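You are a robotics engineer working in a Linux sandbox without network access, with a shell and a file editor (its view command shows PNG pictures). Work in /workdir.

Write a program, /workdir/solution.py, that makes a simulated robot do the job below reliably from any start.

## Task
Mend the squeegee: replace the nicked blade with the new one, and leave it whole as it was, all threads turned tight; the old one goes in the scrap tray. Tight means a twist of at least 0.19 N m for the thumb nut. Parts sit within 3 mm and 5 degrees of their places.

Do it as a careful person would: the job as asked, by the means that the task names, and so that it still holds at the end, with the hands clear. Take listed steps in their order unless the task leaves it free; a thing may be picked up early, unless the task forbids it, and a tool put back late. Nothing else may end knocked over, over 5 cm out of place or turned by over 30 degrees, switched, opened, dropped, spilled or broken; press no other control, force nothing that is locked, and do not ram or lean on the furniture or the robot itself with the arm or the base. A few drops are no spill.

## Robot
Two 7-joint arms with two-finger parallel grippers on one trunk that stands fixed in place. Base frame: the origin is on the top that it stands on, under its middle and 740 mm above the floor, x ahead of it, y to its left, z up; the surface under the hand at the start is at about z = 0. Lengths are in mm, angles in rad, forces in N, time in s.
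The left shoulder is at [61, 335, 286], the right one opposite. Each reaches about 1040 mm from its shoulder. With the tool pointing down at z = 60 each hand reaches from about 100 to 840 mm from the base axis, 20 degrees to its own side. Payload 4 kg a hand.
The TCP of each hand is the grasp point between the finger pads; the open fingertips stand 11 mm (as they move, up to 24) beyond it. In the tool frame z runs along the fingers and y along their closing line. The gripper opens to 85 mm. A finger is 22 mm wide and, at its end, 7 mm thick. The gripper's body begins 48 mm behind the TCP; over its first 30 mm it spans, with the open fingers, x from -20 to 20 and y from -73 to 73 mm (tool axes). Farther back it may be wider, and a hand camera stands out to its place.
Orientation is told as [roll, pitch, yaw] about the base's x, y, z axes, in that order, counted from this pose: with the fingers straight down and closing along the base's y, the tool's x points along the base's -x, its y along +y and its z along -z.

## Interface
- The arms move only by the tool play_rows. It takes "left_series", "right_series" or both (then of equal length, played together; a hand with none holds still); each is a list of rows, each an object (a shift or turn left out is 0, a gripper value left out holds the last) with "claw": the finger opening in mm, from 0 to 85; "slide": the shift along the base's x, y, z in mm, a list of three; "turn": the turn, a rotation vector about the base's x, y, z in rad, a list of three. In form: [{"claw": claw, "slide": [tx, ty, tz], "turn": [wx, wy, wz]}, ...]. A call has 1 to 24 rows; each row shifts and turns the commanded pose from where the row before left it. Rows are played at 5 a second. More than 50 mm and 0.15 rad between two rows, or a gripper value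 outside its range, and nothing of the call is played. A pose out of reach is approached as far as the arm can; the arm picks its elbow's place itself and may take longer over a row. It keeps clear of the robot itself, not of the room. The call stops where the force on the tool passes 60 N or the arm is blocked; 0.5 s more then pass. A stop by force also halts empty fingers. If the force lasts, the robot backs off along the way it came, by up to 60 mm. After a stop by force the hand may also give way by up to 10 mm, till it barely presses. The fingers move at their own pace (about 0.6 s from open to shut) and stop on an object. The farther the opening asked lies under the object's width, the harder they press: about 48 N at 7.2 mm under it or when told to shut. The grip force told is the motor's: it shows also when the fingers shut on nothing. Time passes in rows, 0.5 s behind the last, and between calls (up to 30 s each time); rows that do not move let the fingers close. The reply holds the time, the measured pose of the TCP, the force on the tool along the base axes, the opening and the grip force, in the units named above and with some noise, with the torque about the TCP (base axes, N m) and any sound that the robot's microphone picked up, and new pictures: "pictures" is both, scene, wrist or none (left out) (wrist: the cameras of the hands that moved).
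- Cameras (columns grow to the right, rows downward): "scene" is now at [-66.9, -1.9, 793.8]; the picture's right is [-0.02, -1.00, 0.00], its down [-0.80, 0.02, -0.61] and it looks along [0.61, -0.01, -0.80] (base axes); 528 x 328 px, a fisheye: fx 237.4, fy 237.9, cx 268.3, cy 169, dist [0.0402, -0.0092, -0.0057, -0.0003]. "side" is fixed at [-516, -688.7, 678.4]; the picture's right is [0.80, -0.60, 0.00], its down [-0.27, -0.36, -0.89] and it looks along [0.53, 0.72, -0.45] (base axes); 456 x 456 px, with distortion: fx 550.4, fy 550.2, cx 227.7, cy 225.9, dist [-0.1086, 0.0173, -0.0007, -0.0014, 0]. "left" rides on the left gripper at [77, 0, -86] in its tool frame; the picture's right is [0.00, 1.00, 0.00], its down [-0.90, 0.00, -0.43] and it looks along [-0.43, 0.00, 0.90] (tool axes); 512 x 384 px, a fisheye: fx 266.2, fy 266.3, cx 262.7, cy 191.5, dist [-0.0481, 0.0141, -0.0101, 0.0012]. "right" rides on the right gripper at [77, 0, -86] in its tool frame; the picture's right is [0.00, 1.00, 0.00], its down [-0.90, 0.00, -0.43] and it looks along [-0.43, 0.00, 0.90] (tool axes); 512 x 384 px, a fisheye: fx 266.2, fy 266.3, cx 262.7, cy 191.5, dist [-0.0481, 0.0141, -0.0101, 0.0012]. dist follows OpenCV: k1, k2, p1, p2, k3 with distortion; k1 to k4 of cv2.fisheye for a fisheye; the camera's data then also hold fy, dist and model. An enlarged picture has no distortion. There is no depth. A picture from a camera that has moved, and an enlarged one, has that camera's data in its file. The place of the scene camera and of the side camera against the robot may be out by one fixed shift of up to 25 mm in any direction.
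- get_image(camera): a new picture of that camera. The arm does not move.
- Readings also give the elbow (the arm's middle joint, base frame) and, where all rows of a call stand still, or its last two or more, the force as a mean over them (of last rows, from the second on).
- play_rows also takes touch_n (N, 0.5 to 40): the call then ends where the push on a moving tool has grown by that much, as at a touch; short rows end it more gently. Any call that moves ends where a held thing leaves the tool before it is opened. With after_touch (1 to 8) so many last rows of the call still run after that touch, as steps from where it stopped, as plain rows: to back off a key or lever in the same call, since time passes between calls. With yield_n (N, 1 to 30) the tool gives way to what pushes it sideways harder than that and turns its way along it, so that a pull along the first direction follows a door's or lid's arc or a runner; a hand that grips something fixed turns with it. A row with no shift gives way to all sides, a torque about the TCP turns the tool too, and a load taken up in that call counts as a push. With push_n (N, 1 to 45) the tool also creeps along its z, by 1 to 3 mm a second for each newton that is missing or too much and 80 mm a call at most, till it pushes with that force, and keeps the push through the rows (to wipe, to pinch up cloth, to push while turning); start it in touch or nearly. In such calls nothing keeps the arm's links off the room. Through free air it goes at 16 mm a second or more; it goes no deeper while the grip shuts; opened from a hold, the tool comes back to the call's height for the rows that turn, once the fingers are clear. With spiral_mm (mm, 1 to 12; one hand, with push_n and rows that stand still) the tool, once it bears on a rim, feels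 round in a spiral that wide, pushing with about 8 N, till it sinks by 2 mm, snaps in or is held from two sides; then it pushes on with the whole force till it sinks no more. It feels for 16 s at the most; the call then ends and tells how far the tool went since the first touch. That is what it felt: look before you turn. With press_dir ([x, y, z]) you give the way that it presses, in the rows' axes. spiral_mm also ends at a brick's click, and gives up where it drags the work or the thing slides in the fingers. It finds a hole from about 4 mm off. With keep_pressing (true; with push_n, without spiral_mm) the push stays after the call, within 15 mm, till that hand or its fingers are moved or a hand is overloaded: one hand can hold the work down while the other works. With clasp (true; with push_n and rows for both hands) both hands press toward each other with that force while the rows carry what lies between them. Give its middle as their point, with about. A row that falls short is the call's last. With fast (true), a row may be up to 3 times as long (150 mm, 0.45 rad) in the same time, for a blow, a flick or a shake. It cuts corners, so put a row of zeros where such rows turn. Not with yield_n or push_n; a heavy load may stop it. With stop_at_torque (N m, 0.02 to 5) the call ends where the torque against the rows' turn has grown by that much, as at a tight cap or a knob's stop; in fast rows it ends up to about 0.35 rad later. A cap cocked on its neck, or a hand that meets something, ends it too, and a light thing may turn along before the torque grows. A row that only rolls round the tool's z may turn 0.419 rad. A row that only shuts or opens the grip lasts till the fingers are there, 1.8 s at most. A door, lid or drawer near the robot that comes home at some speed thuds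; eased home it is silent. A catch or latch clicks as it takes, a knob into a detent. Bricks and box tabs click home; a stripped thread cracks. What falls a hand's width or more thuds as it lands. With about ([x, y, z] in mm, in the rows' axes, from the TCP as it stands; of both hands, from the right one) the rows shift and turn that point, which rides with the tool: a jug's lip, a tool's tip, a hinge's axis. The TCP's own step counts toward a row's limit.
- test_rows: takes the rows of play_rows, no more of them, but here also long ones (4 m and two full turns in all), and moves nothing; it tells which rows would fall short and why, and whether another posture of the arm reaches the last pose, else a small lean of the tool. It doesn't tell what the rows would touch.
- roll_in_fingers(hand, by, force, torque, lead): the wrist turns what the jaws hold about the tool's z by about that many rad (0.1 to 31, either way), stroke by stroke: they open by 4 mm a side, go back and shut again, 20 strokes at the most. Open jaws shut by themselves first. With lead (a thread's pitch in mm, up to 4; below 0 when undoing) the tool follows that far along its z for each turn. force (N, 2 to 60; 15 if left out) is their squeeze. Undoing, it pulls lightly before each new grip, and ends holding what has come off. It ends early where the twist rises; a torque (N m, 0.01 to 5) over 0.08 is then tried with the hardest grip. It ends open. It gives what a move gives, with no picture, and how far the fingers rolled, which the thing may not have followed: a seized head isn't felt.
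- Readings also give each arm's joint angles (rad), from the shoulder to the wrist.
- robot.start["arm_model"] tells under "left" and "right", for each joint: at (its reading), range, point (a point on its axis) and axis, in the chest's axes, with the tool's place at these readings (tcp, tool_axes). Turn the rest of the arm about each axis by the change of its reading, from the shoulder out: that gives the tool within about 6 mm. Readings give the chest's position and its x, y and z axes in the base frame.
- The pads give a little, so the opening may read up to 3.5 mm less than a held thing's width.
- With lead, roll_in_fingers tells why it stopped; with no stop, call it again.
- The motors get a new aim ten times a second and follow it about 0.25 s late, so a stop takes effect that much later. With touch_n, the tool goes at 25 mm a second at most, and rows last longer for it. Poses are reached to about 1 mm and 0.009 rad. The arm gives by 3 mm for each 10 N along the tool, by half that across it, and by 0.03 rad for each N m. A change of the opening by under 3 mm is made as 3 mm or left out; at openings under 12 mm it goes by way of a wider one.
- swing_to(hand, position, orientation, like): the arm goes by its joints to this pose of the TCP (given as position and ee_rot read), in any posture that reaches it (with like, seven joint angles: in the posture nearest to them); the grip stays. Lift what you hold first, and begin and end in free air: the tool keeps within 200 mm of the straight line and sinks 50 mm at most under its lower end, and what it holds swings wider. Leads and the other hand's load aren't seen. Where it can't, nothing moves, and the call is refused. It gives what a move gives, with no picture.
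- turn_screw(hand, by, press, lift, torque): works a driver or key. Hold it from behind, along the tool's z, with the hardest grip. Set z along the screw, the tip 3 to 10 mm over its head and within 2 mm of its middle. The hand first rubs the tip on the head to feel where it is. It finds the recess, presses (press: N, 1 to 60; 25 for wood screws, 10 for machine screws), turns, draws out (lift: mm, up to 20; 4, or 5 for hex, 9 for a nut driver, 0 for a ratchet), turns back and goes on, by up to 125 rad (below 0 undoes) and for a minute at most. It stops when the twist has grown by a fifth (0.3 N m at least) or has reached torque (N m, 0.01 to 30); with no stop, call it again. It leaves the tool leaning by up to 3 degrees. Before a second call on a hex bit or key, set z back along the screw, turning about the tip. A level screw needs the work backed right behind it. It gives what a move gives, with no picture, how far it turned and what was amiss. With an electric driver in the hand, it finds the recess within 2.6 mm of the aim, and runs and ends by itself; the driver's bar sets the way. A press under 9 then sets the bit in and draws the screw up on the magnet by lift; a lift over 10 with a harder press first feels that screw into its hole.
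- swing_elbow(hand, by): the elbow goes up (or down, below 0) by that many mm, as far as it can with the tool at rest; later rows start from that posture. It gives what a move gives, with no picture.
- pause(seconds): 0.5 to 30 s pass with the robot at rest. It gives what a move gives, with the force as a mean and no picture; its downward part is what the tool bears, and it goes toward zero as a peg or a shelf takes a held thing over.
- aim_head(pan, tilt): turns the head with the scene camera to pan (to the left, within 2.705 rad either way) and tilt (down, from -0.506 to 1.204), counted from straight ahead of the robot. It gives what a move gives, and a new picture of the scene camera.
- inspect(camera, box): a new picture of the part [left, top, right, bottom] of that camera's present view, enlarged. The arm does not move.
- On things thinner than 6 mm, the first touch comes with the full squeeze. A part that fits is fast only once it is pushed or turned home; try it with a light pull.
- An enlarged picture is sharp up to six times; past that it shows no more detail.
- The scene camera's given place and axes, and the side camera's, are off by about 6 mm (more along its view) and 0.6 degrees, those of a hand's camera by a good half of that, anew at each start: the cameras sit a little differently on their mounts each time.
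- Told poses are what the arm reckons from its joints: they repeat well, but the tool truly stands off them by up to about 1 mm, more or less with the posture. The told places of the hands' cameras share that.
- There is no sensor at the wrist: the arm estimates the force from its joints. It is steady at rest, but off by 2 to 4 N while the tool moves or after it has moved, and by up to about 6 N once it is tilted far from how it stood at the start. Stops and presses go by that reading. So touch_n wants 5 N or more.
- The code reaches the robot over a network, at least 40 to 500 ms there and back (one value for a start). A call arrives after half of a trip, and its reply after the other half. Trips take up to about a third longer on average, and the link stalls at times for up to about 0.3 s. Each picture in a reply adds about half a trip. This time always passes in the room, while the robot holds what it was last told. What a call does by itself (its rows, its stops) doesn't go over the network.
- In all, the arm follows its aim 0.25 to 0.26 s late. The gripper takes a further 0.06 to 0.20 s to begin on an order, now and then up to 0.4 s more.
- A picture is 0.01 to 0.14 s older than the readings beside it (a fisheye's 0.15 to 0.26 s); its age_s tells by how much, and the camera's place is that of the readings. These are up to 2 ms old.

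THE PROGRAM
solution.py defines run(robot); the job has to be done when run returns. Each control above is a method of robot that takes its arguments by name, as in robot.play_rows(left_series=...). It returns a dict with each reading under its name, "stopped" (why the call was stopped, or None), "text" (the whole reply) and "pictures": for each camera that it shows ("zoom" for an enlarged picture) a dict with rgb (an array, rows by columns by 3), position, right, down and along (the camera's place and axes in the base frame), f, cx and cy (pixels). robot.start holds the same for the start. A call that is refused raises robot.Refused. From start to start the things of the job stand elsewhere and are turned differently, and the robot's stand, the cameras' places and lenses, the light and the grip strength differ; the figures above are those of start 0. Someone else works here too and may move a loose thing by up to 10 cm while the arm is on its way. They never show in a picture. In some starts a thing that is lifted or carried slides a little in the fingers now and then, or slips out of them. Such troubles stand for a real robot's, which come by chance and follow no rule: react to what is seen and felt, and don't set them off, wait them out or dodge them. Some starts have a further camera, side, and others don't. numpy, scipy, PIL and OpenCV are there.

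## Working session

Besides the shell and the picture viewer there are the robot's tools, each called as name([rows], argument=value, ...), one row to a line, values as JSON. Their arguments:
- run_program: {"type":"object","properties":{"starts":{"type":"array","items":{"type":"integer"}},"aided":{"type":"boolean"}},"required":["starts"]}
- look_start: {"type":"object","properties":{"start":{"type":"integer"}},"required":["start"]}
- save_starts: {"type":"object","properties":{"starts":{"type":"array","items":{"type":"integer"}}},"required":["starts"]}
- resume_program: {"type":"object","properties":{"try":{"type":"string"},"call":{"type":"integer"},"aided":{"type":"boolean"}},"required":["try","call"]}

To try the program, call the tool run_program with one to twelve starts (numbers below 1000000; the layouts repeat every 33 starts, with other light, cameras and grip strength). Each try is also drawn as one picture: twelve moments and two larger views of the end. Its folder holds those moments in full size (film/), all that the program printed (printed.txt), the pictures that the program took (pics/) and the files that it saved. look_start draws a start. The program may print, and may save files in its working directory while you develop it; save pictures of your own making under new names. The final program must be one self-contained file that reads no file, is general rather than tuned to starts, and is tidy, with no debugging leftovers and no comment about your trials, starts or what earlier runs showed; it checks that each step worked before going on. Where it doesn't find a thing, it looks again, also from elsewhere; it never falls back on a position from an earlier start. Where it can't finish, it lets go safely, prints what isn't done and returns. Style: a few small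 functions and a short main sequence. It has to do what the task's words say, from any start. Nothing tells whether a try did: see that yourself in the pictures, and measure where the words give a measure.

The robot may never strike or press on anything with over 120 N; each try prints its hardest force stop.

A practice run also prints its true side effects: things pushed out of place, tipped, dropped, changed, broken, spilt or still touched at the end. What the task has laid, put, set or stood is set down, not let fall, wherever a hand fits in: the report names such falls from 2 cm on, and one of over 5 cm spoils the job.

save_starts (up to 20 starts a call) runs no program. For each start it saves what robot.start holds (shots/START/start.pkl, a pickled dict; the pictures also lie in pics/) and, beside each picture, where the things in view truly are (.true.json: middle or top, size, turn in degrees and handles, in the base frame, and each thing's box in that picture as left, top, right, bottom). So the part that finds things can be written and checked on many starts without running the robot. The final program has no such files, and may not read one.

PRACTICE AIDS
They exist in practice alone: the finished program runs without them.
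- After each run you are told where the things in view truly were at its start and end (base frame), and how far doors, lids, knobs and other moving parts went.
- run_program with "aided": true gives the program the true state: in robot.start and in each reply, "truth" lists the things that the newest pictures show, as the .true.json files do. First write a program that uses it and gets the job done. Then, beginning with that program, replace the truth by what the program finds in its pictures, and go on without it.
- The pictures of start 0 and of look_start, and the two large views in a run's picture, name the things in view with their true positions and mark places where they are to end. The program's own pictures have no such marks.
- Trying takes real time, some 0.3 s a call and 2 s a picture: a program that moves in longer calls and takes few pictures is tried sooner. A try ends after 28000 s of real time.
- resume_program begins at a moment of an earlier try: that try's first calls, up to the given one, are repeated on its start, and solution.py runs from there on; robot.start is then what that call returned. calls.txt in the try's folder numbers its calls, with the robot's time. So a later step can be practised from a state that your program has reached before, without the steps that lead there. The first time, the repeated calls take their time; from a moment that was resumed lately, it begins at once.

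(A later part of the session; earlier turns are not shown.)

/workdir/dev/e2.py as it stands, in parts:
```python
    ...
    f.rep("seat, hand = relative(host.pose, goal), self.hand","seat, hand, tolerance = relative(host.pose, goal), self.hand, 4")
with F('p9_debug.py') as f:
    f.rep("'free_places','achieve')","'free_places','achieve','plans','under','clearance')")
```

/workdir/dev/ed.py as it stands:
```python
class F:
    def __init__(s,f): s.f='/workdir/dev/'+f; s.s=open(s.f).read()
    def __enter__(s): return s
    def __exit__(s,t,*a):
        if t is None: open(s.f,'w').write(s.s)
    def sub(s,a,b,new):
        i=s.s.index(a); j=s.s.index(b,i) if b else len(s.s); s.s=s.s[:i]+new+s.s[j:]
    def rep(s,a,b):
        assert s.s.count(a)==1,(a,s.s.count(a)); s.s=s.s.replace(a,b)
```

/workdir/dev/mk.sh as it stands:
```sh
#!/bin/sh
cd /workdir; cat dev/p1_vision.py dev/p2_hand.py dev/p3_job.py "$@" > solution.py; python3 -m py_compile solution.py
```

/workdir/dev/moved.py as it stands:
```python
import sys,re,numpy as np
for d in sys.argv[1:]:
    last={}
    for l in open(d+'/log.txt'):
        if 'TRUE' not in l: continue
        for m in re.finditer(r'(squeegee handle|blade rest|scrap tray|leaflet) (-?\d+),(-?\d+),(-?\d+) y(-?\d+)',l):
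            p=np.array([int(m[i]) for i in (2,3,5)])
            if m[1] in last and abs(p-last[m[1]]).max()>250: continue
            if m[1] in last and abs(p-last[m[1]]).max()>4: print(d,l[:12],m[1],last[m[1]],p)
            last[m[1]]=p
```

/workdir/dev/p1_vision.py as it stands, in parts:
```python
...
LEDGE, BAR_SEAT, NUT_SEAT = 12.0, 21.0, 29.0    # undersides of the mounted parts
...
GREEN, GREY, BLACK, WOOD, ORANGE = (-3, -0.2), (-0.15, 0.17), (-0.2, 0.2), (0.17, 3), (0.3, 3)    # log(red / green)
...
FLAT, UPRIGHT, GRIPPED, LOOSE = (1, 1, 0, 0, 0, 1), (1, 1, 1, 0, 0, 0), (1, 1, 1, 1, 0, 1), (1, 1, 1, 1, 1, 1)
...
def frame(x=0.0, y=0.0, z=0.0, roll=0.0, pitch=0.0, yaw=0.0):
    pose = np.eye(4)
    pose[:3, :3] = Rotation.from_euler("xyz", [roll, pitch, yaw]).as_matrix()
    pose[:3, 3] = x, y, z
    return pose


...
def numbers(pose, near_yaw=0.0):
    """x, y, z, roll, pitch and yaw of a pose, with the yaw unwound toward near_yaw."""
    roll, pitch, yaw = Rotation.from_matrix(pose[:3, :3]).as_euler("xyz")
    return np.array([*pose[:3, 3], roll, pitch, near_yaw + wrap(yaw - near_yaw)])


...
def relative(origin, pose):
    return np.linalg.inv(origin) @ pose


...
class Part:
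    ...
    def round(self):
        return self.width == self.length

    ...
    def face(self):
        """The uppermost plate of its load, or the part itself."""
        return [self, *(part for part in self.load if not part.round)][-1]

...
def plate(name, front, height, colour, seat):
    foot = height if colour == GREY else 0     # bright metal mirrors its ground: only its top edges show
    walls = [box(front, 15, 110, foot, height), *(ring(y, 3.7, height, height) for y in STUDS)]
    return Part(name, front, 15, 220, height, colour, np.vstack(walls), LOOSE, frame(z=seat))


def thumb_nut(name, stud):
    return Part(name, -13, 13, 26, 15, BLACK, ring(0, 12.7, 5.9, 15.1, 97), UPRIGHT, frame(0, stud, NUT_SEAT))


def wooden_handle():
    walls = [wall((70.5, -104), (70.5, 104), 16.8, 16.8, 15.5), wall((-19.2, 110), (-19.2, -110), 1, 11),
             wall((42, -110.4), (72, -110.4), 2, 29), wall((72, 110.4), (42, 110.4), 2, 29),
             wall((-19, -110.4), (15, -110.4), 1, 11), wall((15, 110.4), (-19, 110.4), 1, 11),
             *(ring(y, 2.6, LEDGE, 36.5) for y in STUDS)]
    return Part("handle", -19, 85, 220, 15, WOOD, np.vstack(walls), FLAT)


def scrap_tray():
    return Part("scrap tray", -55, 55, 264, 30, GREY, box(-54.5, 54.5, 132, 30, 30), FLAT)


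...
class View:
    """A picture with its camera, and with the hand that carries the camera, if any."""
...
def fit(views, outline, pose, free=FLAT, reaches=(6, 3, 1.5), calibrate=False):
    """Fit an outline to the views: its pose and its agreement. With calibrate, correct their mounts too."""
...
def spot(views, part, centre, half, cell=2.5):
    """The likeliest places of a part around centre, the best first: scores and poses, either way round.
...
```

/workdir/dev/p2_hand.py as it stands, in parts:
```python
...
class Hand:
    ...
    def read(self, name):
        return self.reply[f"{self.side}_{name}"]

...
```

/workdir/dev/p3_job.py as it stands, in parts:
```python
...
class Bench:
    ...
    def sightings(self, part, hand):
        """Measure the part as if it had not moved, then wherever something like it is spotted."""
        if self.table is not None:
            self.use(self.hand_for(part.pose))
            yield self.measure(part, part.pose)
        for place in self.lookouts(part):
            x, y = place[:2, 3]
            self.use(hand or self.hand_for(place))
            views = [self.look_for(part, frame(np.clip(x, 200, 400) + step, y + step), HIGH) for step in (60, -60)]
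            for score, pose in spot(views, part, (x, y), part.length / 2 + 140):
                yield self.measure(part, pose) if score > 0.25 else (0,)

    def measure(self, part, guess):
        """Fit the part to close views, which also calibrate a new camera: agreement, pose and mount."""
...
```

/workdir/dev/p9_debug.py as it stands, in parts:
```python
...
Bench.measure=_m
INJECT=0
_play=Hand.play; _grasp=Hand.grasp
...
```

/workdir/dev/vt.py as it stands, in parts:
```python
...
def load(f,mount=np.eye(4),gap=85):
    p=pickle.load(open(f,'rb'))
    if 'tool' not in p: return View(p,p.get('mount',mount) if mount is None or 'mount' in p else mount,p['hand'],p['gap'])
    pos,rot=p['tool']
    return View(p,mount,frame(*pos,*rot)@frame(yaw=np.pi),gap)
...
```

```bash
cd /workdir; nproc; cat > dev/pr.py <<'E'
import sys,pickle,glob,json,os
os.environ['OMP_NUM_THREADS']='1'; os.environ['OPENBLAS_NUM_THREADS']='1'
exec(open('/workdir/dev/p1_vision.py').read()); cv2.setNumThreads(1)
from multiprocessing import Pool
def job(a):
    s,(x,y,n1,n2)=a; d=f'/workdir/runs/027_start{s}'
    T={}
    for f in glob.glob(f'/workdir/shots/{s%33}/pics/*.true.json'):
        j=json.load(open(f))
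        for t in (j if isinstance(j,list) else j['things']):
            if 'centre' in t: T.setdefault(t['name'],[]).append(t)
    V=[]
    for n in(n1,n2):
        p=pickle.load(open(f'{d}/v{n:03d}.pkl','rb')); V.append(View(p,p['mount'],p['hand'],p['gap']))
    h=wooden_handle(); bar=plate("clamp bar", -15, 8, GREY, BAR_SEAT); h.load=[plate("nicked blade", -41, 9, ORANGE, LEDGE),bar]
    out=[]; L=T['leaflet'][0]; LP=frame(*L['centre'],yaw=np.radians(L['yaw']+90))
    for part,name in((h,'clamp bar'),(bar,'clamp bar'),(scrap_tray(),'scrap tray'),(plate("new blade", -41, 9, GREEN, LEDGE),'new blade'),(h.load[0],'nicked blade'),(thumb_nut('nut',0),'thumb nut')):
        for k,views in(('two',V),('one',V[:1])):
            r=spot(views,part,(x,y),part.length/2+140)
            near=min(np.hypot(t['centre'][0]-x,t['centre'][1]-y) for t in T[name])
            for i,(sc,pose) in enumerate(r):
                c=(pose@part.face.middle)[:3,3]; e=min(np.hypot(*(np.array(t['centre'])-c)[:2]) for t in T[name]); u=relative(LP,frame(*c))[:2,3]
                out.append((s,x,y,part.name,k,i,sc,e,near,u[0]+96 if abs(u[1])<280 else -999))
    return out
J=[(s,p) for s in(80,66,35,63,86) for p in pickle.load(open(f'/workdir/runs/027_start{s}/pairs.pkl','rb'))[0]]
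with Pool(os.cpu_count()) as P: R=sum(P.map(job,J),[])
for name in('handle','clamp bar','scrap tray','new blade','nicked blade','nut'):
    for k in('one','two'):
        r=[x for x in R if x[3]==name and x[4]==k]
        near=[x for x in r if x[5]==0 and x[8]<140]
        print(name,k,'| near:',' '.join('%d%s'%(100*x[6],'' if x[7]<30 else '!') for x in near),'| leaflet:',' '.join('%d@%d'%(100*x[6],x[9]) for x in sorted((x for x in r if x[9]>0),key=lambda x:-x[6])[:6]))
E
time python3 dev/pr.py
```

```text
2
handle one | near: 78 67 78 72 73 80 | leaflet: 60@66 57@68 56@115 53@49 51@50 51@43
handle two | near: 74 61 66 72 73 72 | leaflet: 49@15 41@22 41@26 41@14 40@57 39@76
clamp bar one | near: 78 68 77 71 73 80 | leaflet: 62@67 60@67 60@68 59@66 59@66 58@67
clamp bar two | near: 75 61 66 71 73 75 | leaflet: 52@15 46@13 44@22 44@10 43@19 42@19
scrap tray one | near: 62 69 69 | leaflet: 46@131 44@77 39@63 38@122 36@86 35@57
scrap tray two | near: 62 69 69 | leaflet: 39@58 36@60 34@133 33@120 30@100 30@110
new blade one | near: 75 77 75 73 73 75 | leaflet: 15@167 14@147 13@143 9@95 9@126 9@95
new blade two | near: 75 77 75 73 33 58 | leaflet: 8@48 8@49 7@47 7@141 5@151 5@7
nicked blade one | near: 29 63! 30 25 28 | leaflet: 14@48 14@50 14@59 13@45 13@81 12@62
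nicked blade two | near: 29 63! 29 25 28 | leaflet: 13@70 12@65 12@72 5@38 4@39 3@40
nut one | near: 70 1! 60 64 61 56 66 68 67 | leaflet: 62@85 58@82 48@129 44@129 40@129 38@118
nut two | near: 63 0! 54 52 60 37 61 61 56 | leaflet: 5@91 4@28 3@76 2@84 1@74 1@29
real	7m53.450s
user	13m34.438s
sys	0m2.148s
```

```bash
cd /workdir/dev; python3 - <<'E'
from ed import F
with F('p3_job.py') as f:
    f.rep("""                yield self.measure(part, pose) if score > 0.25 else (0,)
""","""                sure = np.interp(pose[0, 3], (330, 400), (0.25, 0.47))      # more so at the back, among tall things
                yield self.measure(part, pose) if score > sure else (0,)
""")
with F('p9_debug.py') as f:
    f.rep("INJECT=0","INJECT=0.25")
E
cd .. && dev/mk.sh dev/p9_debug.py
```

```text
(no output)
```

run_program(starts=[80,113,96,99,100,108,109,110], aided=true)

```text
start 80: the program ran to its end; ended at 1868 s after 775 calls; force stops 0; side effects: none; picture: runs/028_start80/film.png
truly, at the start (base frame, mm): squeegee handle middle [239.0, 215.0, 18.0], turned -99.0 degrees; new blade middle [198.0, 501.0, 17.0], turned -117.0 degrees; clamp bar middle [206.0, 220.0, 25.0], turned -99.0 degrees; thumb nut middle [216.0, 281.0, 36.0], turned -99.0 degrees; thumb nut middle [197.0, 158.0, 36.0], turned -99.0 degrees; nicked blade middle [194.0, 222.0, 16.0], turned -99.0 degrees; scrap top [185.0, -90.0, 4.0], turned -81.0 degrees; leaflet middle [477.0, 146.0, 133.0], turned -76.0 degrees; scrap tray middle [185.0, -90.0, 15.0], turned -81.0 degrees; blade rest middle [198.0, 501.0, 6.0], turned -117.0 degrees
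truly, at the end (base frame, mm): squeegee handle middle [239.0, 216.0, 18.0], turned -99.0 degrees; new blade middle [193.0, 224.0, 16.0], turned -99.0 degrees; clamp bar middle [207.0, 222.0, 25.0], turned -99.0 degrees; thumb nut middle [216.0, 283.0, 36.0], turned 112.0 degrees; thumb nut middle [197.0, 160.0, 36.0], turned 130.0 degrees; nicked blade middle [185.0, -92.0, 9.0], turned -81.0 degrees; scrap top [185.0, -90.0, 4.0], turned -81.0 degrees; sky piece middle [329.0, -804.0, 12.0], turned -99.0 degrees; cloud piece middle [344.0, -683.0, 12.0], turned -78.0 degrees; headland piece middle [232.0, -675.0, 12.0], turned -73.0 degrees; hull piece middle [219.0, -812.0, 12.0], turned -104.0 degrees; blade rest middle [198.0, 501.0, 6.0], turned -117.0 degrees; relief ink tin middle [640.0, -632.0, 28.0], turned -67.0 degrees
Setback: the first nut is not in the fingers.
Setback: the second nut is not in the fingers.
The first nut resists with 0.31 N m.
The second nut resists with 0.28 N m.

start 113: the program ran to its end; ended at 2565 s after 1295 calls; force stops 0; side effects: none; picture: runs/028_start113/film.png
truly, at the start (base frame, mm): squeegee handle middle [239.0, 215.0, 18.0], turned -99.0 degrees; new blade middle [198.0, 501.0, 17.0], turned -117.0 degrees; clamp bar middle [206.0, 220.0, 25.0], turned -99.0 degrees; thumb nut middle [216.0, 281.0, 36.0], turned -99.0 degrees; thumb nut middle [197.0, 158.0, 36.0], turned -99.0 degrees; nicked blade middle [194.0, 222.0, 16.0], turned -99.0 degrees; scrap top [185.0, -90.0, 4.0], turned -81.0 degrees; leaflet middle [477.0, 146.0, 133.0], turned -76.0 degrees; blade rest middle [198.0, 501.0, 6.0], turned -117.0 degrees; scrap tray middle [185.0, -90.0, 15.0], turned -81.0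 degrees
truly, at the end (base frame, mm): squeegee handle middle [239.0, 216.0, 18.0], turned -99.0 degrees; new blade middle [194.0, 223.0, 16.0], turned -99.0 degrees; clamp bar middle [153.0, 217.0, 14.0], turned -99.0 degrees; thumb nut middle [364.0, -47.0, 8.0], turned 160.0 degrees; thumb nut middle [299.0, 1.0, 8.0], turned 150.0 degrees; nicked blade middle [194.0, -88.0, 9.0], turned -79.0 degrees; scrap top [194.0, -88.0, 4.0], turned -79.0 degrees; sky piece middle [329.0, -804.0, 12.0], turned -99.0 degrees; cloud piece middle [344.0, -683.0, 12.0], turned -78.0 degrees; headland piece middle [232.0, -675.0, 12.0], turned -73.0 degrees; hull piece middle [219.0, -812.0, 12.0], turned -104.0 degrees; blade rest middle [198.0, 501.0, 6.0], turned -117.0 degrees; relief ink tin middle [640.0, -632.0, 28.0], turned -67.0 degrees
Setback: the second nut is not in the fingers.
Setback: the clamp bar is not in the fingers.
Setback: the clamp bar is not in the fingers.
Setback: the clamp bar is not where it should be.
Setback: the clamp bar is not where it should be.
Setback: the clamp bar is not where it should be.
Setback: the clamp bar is not in the fingers.
Setback: the clamp bar is not where it should be.
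Setback: something is in the fingers' way at the clamp bar.
Setback: the clamp bar is not where it should be.
Setback: the clamp bar is not where it should be.
Not done: mount clamp bar
Not done: tighten first nut
Not done: tighten second nut

start 96: the program ran to its end; ended at 1471 s after 635 calls; force stops 0; side effects: none; picture: runs/028_start96/film.png
truly, at the start (base frame, mm): squeegee handle middle [323.0, 52.0, 18.0], turned -147.0 degrees; new blade middle [164.0, 321.0, 17.0], turned -92.0 degrees; clamp bar middle [305.0, 80.0, 25.0], turned -147.0 degrees; thumb nut middle [357.0, 114.0, 36.0], turned -147.0 degrees; thumb nut middle [253.0, 46.0, 36.0], turned -147.0 degrees; nicked blade middle [298.0, 91.0, 16.0], turned -147.0 degrees; scrap top [345.0, -233.0, 4.0], turned -114.0 degrees; leaflet middle [593.0, 76.0, 133.0], turned -92.0 degrees; scrap tray middle [345.0, -233.0, 15.0], turned -114.0 degrees; blade rest middle [164.0, 321.0, 6.0], turned -92.0 degrees
truly, at the end (base frame, mm): squeegee handle middle [324.0, 55.0, 18.0], turned -147.0 degrees; new blade middle [300.0, 93.0, 16.0], turned -147.0 degrees; clamp bar middle [298.0, 154.0, 4.0], turned -154.0 degrees; thumb nut middle [303.0, 200.0, 8.0], turned 102.0 degrees; thumb nut middle [194.0, 160.0, 8.0], turned 99.0 degrees; nicked blade middle [344.0, -232.0, 9.0], turned -114.0 degrees; scrap top [345.0, -233.0, 4.0], turned -114.0 degrees; cloud piece middle [344.0, -783.0, 12.0], turned -78.0 degrees; headland piece middle [232.0, -775.0, 12.0], turned -73.0 degrees; sky piece middle [330.0, -904.0, 12.0], turned -99.0 degrees; hull piece middle [220.0, -912.0, 12.0], turned -104.0 degrees; relief ink tin middle [640.0, -732.0, 28.0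], turned -67.0 degrees; relief ink tin middle [620.0, -612.0, 35.0], turned -84.0 degrees
Setback: the clamp bar is not in the fingers.
Setback: something is in the fingers' way at the clamp bar.
Setback: something is in the fingers' way at the clamp bar.
Setback: something is in the fingers' way at the clamp bar.
Setback: something is in the fingers' way at the clamp bar.
Setback: something is in the fingers' way at the clamp bar.
Setback: something is in the fingers' way at the clamp bar.
Setback: something is in the fingers' way at the clamp bar.
Setback: something is in the fingers' way at the clamp bar.
Setback: something is in the fingers' way at the clamp bar.
Not done: mount clamp bar
Not done: tighten first nut
Not done: tighten second nut

start 99: the program ran to its end; ended at 2111 s after 1105 calls; force stops 0; side effects: none; picture: runs/028_start99/film.png
truly, at the start (base frame, mm): squeegee handle middle [223.0, 203.0, 18.0], turned -64.0 degrees; new blade middle [242.0, 537.0, 17.0], turned -124.0 degrees; clamp bar middle [194.0, 189.0, 25.0], turned -64.0 degrees; thumb nut middle [167.0, 245.0, 36.0], turned -64.0 degrees; thumb nut middle [221.0, 133.0, 36.0], turned -64.0 degrees; nicked blade middle [182.0, 183.0, 16.0], turned -64.0 degrees; scrap top [171.0, -88.0, 4.0], turned -77.0 degrees; leaflet middle [495.0, 228.0, 133.0], turned -83.0 degrees; blade rest middle [242.0, 537.0, 6.0], turned -124.0 degrees; scrap tray middle [171.0, -88.0, 15.0], turned -77.0 degrees
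truly, at the end (base frame, mm): squeegee handle middle [226.0, 208.0, 18.0], turned -67.0 degrees; new blade middle [183.0, 189.0, 16.0], turned -66.0 degrees; clamp bar middle [195.0, 195.0, 25.0], turned -67.0 degrees; thumb nut middle [171.0, 251.0, 36.0], turned 172.0 degrees; thumb nut middle [220.0, 138.0, 36.0], turned 125.0 degrees; nicked blade middle [172.0, -90.0, 9.0], turned -77.0 degrees; scrap top [171.0, -88.0, 4.0], turned -77.0 degrees; sky piece middle [329.0, -804.0, 12.0], turned -99.0 degrees; cloud piece middle [344.0, -683.0, 12.0], turned -78.0 degrees; headland piece middle [232.0, -675.0, 12.0], turned -73.0 degrees; hull piece middle [219.0, -812.0, 12.0], turned -104.0 degrees; blade rest middle [242.0, 537.0, 6.0], turned -124.0 degrees; relief ink tin middle [640.0, -632.0, 28.0], turned -67.0 degrees
Setback: the new blade is not where it should be.
Setback: the first nut is not in the fingers.
The first nut resists with 0.25 N m.
Setback: the second nut is not in the fingers.
The second nut resists with 0.04 N m.
The second nut resists with 0.04 N m.
The second nut resists with 0.36 N m.

start 100: the program ran to its end; ended at 1662 s after 668 calls; force stops 0; side effects: none; picture: runs/028_start100/film.png
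truly, at the start (base frame, mm): squeegee handle middle [304.0, 53.0, 18.0], turned -75.0 degrees; new blade middle [236.0, 302.0, 17.0], turned -74.0 degrees; clamp bar middle [272.0, 44.0, 25.0], turned -75.0 degrees; thumb nut middle [256.0, 104.0, 36.0], turned -75.0 degrees; thumb nut middle [288.0, -16.0, 36.0], turned -75.0 degrees; nicked blade middle [259.0, 41.0, 16.0], turned -75.0 degrees; scrap top [236.0, -289.0, 4.0], turned -82.0 degrees; leaflet middle [536.0, 135.0, 133.0], turned -91.0 degrees; scrap tray middle [236.0, -289.0, 15.0], turned -82.0 degrees; screen ink pot middle [570.0, -438.0, 65.0], turned -102.0 degrees; blade rest middle [236.0, 302.0, 6.0], turned -74.0 degrees
truly, at the end (base frame, mm): squeegee handle middle [309.0, 57.0, 18.0], turned -75.0 degrees; new blade middle [264.0, 45.0, 16.0], turned -75.0 degrees; clamp bar middle [277.0, 49.0, 25.0], turned -75.0 degrees; thumb nut middle [261.0, 108.0, 36.0], turned 138.0 degrees; thumb nut middle [293.0, -11.0, 36.0], turned 109.0 degrees; nicked blade middle [238.0, -289.0, 9.0], turned -82.0 degrees; scrap top [236.0, -289.0, 4.0], turned -82.0 degrees; cloud piece middle [294.0, -833.0, 12.0], turned -78.0 degrees; headland piece middle [182.0, -825.0, 12.0], turned -73.0 degrees; relief ink tin middle [570.0, -662.0, 35.0], turned -84.0 degrees; sky piece middle [280.0, -954.0, 12.0], turned -99.0 degrees; relief ink tin middle [590.0, -782.0, 28.0], turned -67.0 degrees; hull piece middle [170.0, -962.0, 12.0], turned -104.0 degrees
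Setback: the new blade is not in the fingers.
The first nut resists with 0.29 N m.
The second nut resists with 0.37 N m.

start 108: the program ran to its end; ended at 2235 s after 1167 calls; force stops 0; side effects: none; picture: runs/028_start108/film.png
truly, at the start (base frame, mm): squeegee handle middle [412.0, 136.0, 18.0], turned -97.0 degrees; new blade middle [180.0, 216.0, 17.0], turned -79.0 degrees; clamp bar middle [379.0, 140.0, 25.0], turned -97.0 degrees; thumb nut middle [387.0, 202.0, 36.0], turned -97.0 degrees; thumb nut middle [372.0, 78.0, 36.0], turned -97.0 degrees; nicked blade middle [366.0, 142.0, 16.0], turned -97.0 degrees; scrap top [201.0, -132.0, 4.0], turned 156.0 degrees; leaflet middle [605.0, 43.0, 133.0], turned -89.0 degrees; scrap tray middle [201.0, -132.0, 15.0], turned 156.0 degrees; blade rest middle [180.0, 216.0, 6.0], turned -79.0 degrees
truly, at the end (base frame, mm): squeegee handle middle [417.0, 142.0, 18.0], turned -98.0 degrees; new blade middle [372.0, 148.0, 16.0], turned -98.0 degrees; clamp bar middle [385.0, 146.0, 25.0], turned -98.0 degrees; thumb nut middle [393.0, 208.0, 36.0], turned -90.0 degrees; thumb nut middle [376.0, 85.0, 36.0], turned 88.0 degrees; nicked blade middle [201.0, -132.0, 9.0], turned -24.0 degrees; scrap top [201.0, -132.0, 4.0], turned 156.0 degrees; cloud piece middle [344.0, -883.0, 12.0], turned -78.0 degrees; headland piece middle [232.0, -875.0, 12.0], turned -73.0 degrees; relief ink tin middle [620.0, -712.0, 35.0], turned -84.0 degrees; sky piece middle [329.0, -1004.0, 12.0], turned -99.0 degrees; relief ink tin middle [640.0, -832.0, 28.0], turned -67.0 degrees; hull piece middle [219.0, -1012.0, 12.0], turned -104.0 degrees
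Setback: the second nut is not in the fingers.
Setback: something is in the fingers' way at the second nut.
Setback: something is in the fingers' way at the second nut.
Setback: something is in the fingers' way at the second nut.
Setback: something is in the fingers' way at the second nut.
Setback: something is in the fingers' way at the second nut.
Setback: something is in the fingers' way at the second nut.
Setback: something is in the fingers' way at the second nut.
Setback: the nicked blade is not in the fingers.
Setback: the nicked blade is not in the fingers.
Setback: the new blade is not in the fingers.
The first nut resists with 0.29 N m.
The second nut resists with 0.02 N m.
The second nut resists with -0.03 N m.
The second nut resists with 0.29 N m.

start 109: the program ran to its end; ended at 1502 s after 637 calls; force stops 0; side effects: none; picture: runs/028_start109/film.png
truly, at the start (base frame, mm): squeegee handle middle [303.0, -69.0, 18.0], turned -73.0 degrees; new blade middle [318.0, 254.0, 17.0], turned -84.0 degrees; clamp bar middle [271.0, -79.0, 25.0], turned -73.0 degrees; thumb nut middle [254.0, -20.0, 36.0], turned -73.0 degrees; thumb nut middle [289.0, -138.0, 36.0], turned -73.0 degrees; nicked blade middle [259.0, -83.0, 16.0], turned -73.0 degrees; scrap top [305.0, -390.0, 4.0], turned -105.0 degrees; screen ink pot middle [620.0, -538.0, 65.0], turned -102.0 degrees; scrap tray middle [305.0, -390.0, 15.0], turned -105.0 degrees; leaflet middle [573.0, -70.0, 133.0], turned -89.0 degrees; blade rest middle [318.0, 254.0, 6.0], turned -84.0 degrees; relief ink tin middle [620.0, -762.0, 35.0], turned -84.0 degrees
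truly, at the end (base frame, mm): squeegee handle middle [302.0, -70.0, 18.0], turned -73.0 degrees; new blade middle [258.0, -83.0, 16.0], turned -73.0 degrees; clamp bar middle [270.0, -79.0, 25.0], turned -74.0 degrees; thumb nut middle [252.0, -20.0, 36.0], turned 137.0 degrees; thumb nut middle [288.0, -139.0, 36.0], turned 138.0 degrees; nicked blade middle [306.0, -392.0, 9.0], turned -105.0 degrees; scrap top [307.0, -392.0, 4.0], turned -105.0 degrees; cloud piece middle [344.0, -933.0, 12.0], turned -78.0 degrees; headland piece middle [233.0, -925.0, 12.0], turned -73.0 degrees; relief ink tin middle [620.0, -762.0, 35.0], turned -84.0 degrees; screen ink pot middle [620.0, -538.0, 65.0], turned -102.0 degrees
Setback: the nicked blade is not in the fingers.
The first nut resists with 0.36 N m.
The second nut resists with 0.29 N m.

start 110: the program ran to its end; ended at 1262 s after 572 calls; force stops 0; side effects: none; picture: runs/028_start110/film.png
truly, at the start (base frame, mm): squeegee handle middle [276.0, -13.0, 18.0], turned -91.0 degrees; new blade middle [252.0, 322.0, 17.0], turned -87.0 degrees; clamp bar middle [243.0, -13.0, 25.0], turned -91.0 degrees; thumb nut middle [244.0, 49.0, 36.0], turned -91.0 degrees; thumb nut middle [243.0, -75.0, 36.0], turned -91.0 degrees; nicked blade middle [230.0, -13.0, 16.0], turned -91.0 degrees; scrap top [362.0, -338.0, 4.0], turned -116.0 degrees; leaflet middle [493.0, 63.0, 133.0], turned -96.0 degrees; scrap tray middle [362.0, -338.0, 15.0], turned -116.0 degrees; screen ink pot middle [620.0, -488.0, 65.0], turned -102.0 degrees; blade rest middle [252.0, 322.0, 6.0], turned -87.0 degrees
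truly, at the end (base frame, mm): squeegee handle middle [277.0, -12.0, 18.0], turned -91.0 degrees; new blade middle [252.0, 322.0, 17.0], turned -87.0 degrees; clamp bar middle [275.0, 33.0, 25.0], turned -91.0 degrees; thumb nut middle [142.0, 48.0, 8.0], turned 143.0 degrees; thumb nut middle [143.0, -144.0, 8.0], turned 91.0 degrees; nicked blade middle [231.0, -12.0, 16.0], turned -90.0 degrees; scrap top [362.0, -338.0, 4.0], turned -116.0 degrees; cloud piece middle [344.0, -883.0, 12.0], turned -78.0 degrees; headland piece middle [232.0, -875.0, 12.0], turned -73.0 degrees; relief ink tin middle [620.0, -712.0, 35.0], turned -84.0 degrees; sky piece middle [330.0, -1004.0, 12.0], turned -99.0 degrees; hull piece middle [220.0, -1012.0, 12.0], turned -104.0 degrees; relief ink tin middle [640.0, -832.0, 28.0], turned -67.0 degrees
Setback: the first nut is not in the fingers.
Setback: something is in the fingers' way at the first nut.
Setback: the clamp bar is not in the fingers.
Setback: something is in the fingers' way at the clamp bar.
Setback: something is in the fingers' way at the clamp bar.
Setback: something is in the fingers' way at the clamp bar.
Setback: something is in the fingers' way at the clamp bar.
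Setback: something is in the fingers' way at the clamp bar.
Setback: something is in the fingers' way at the clamp bar.
Setback: something is in the fingers' way at the clamp bar.
Setback: something is in the fingers' way at the clamp bar.
Setback: something is in the fingers' way at the clamp bar.
Not done: take off clamp bar
Not done: scrap nicked blade
Not done: mount new blade
Not done: mount clamp bar
Not done: tighten first nut
Not done: tighten second nut
```

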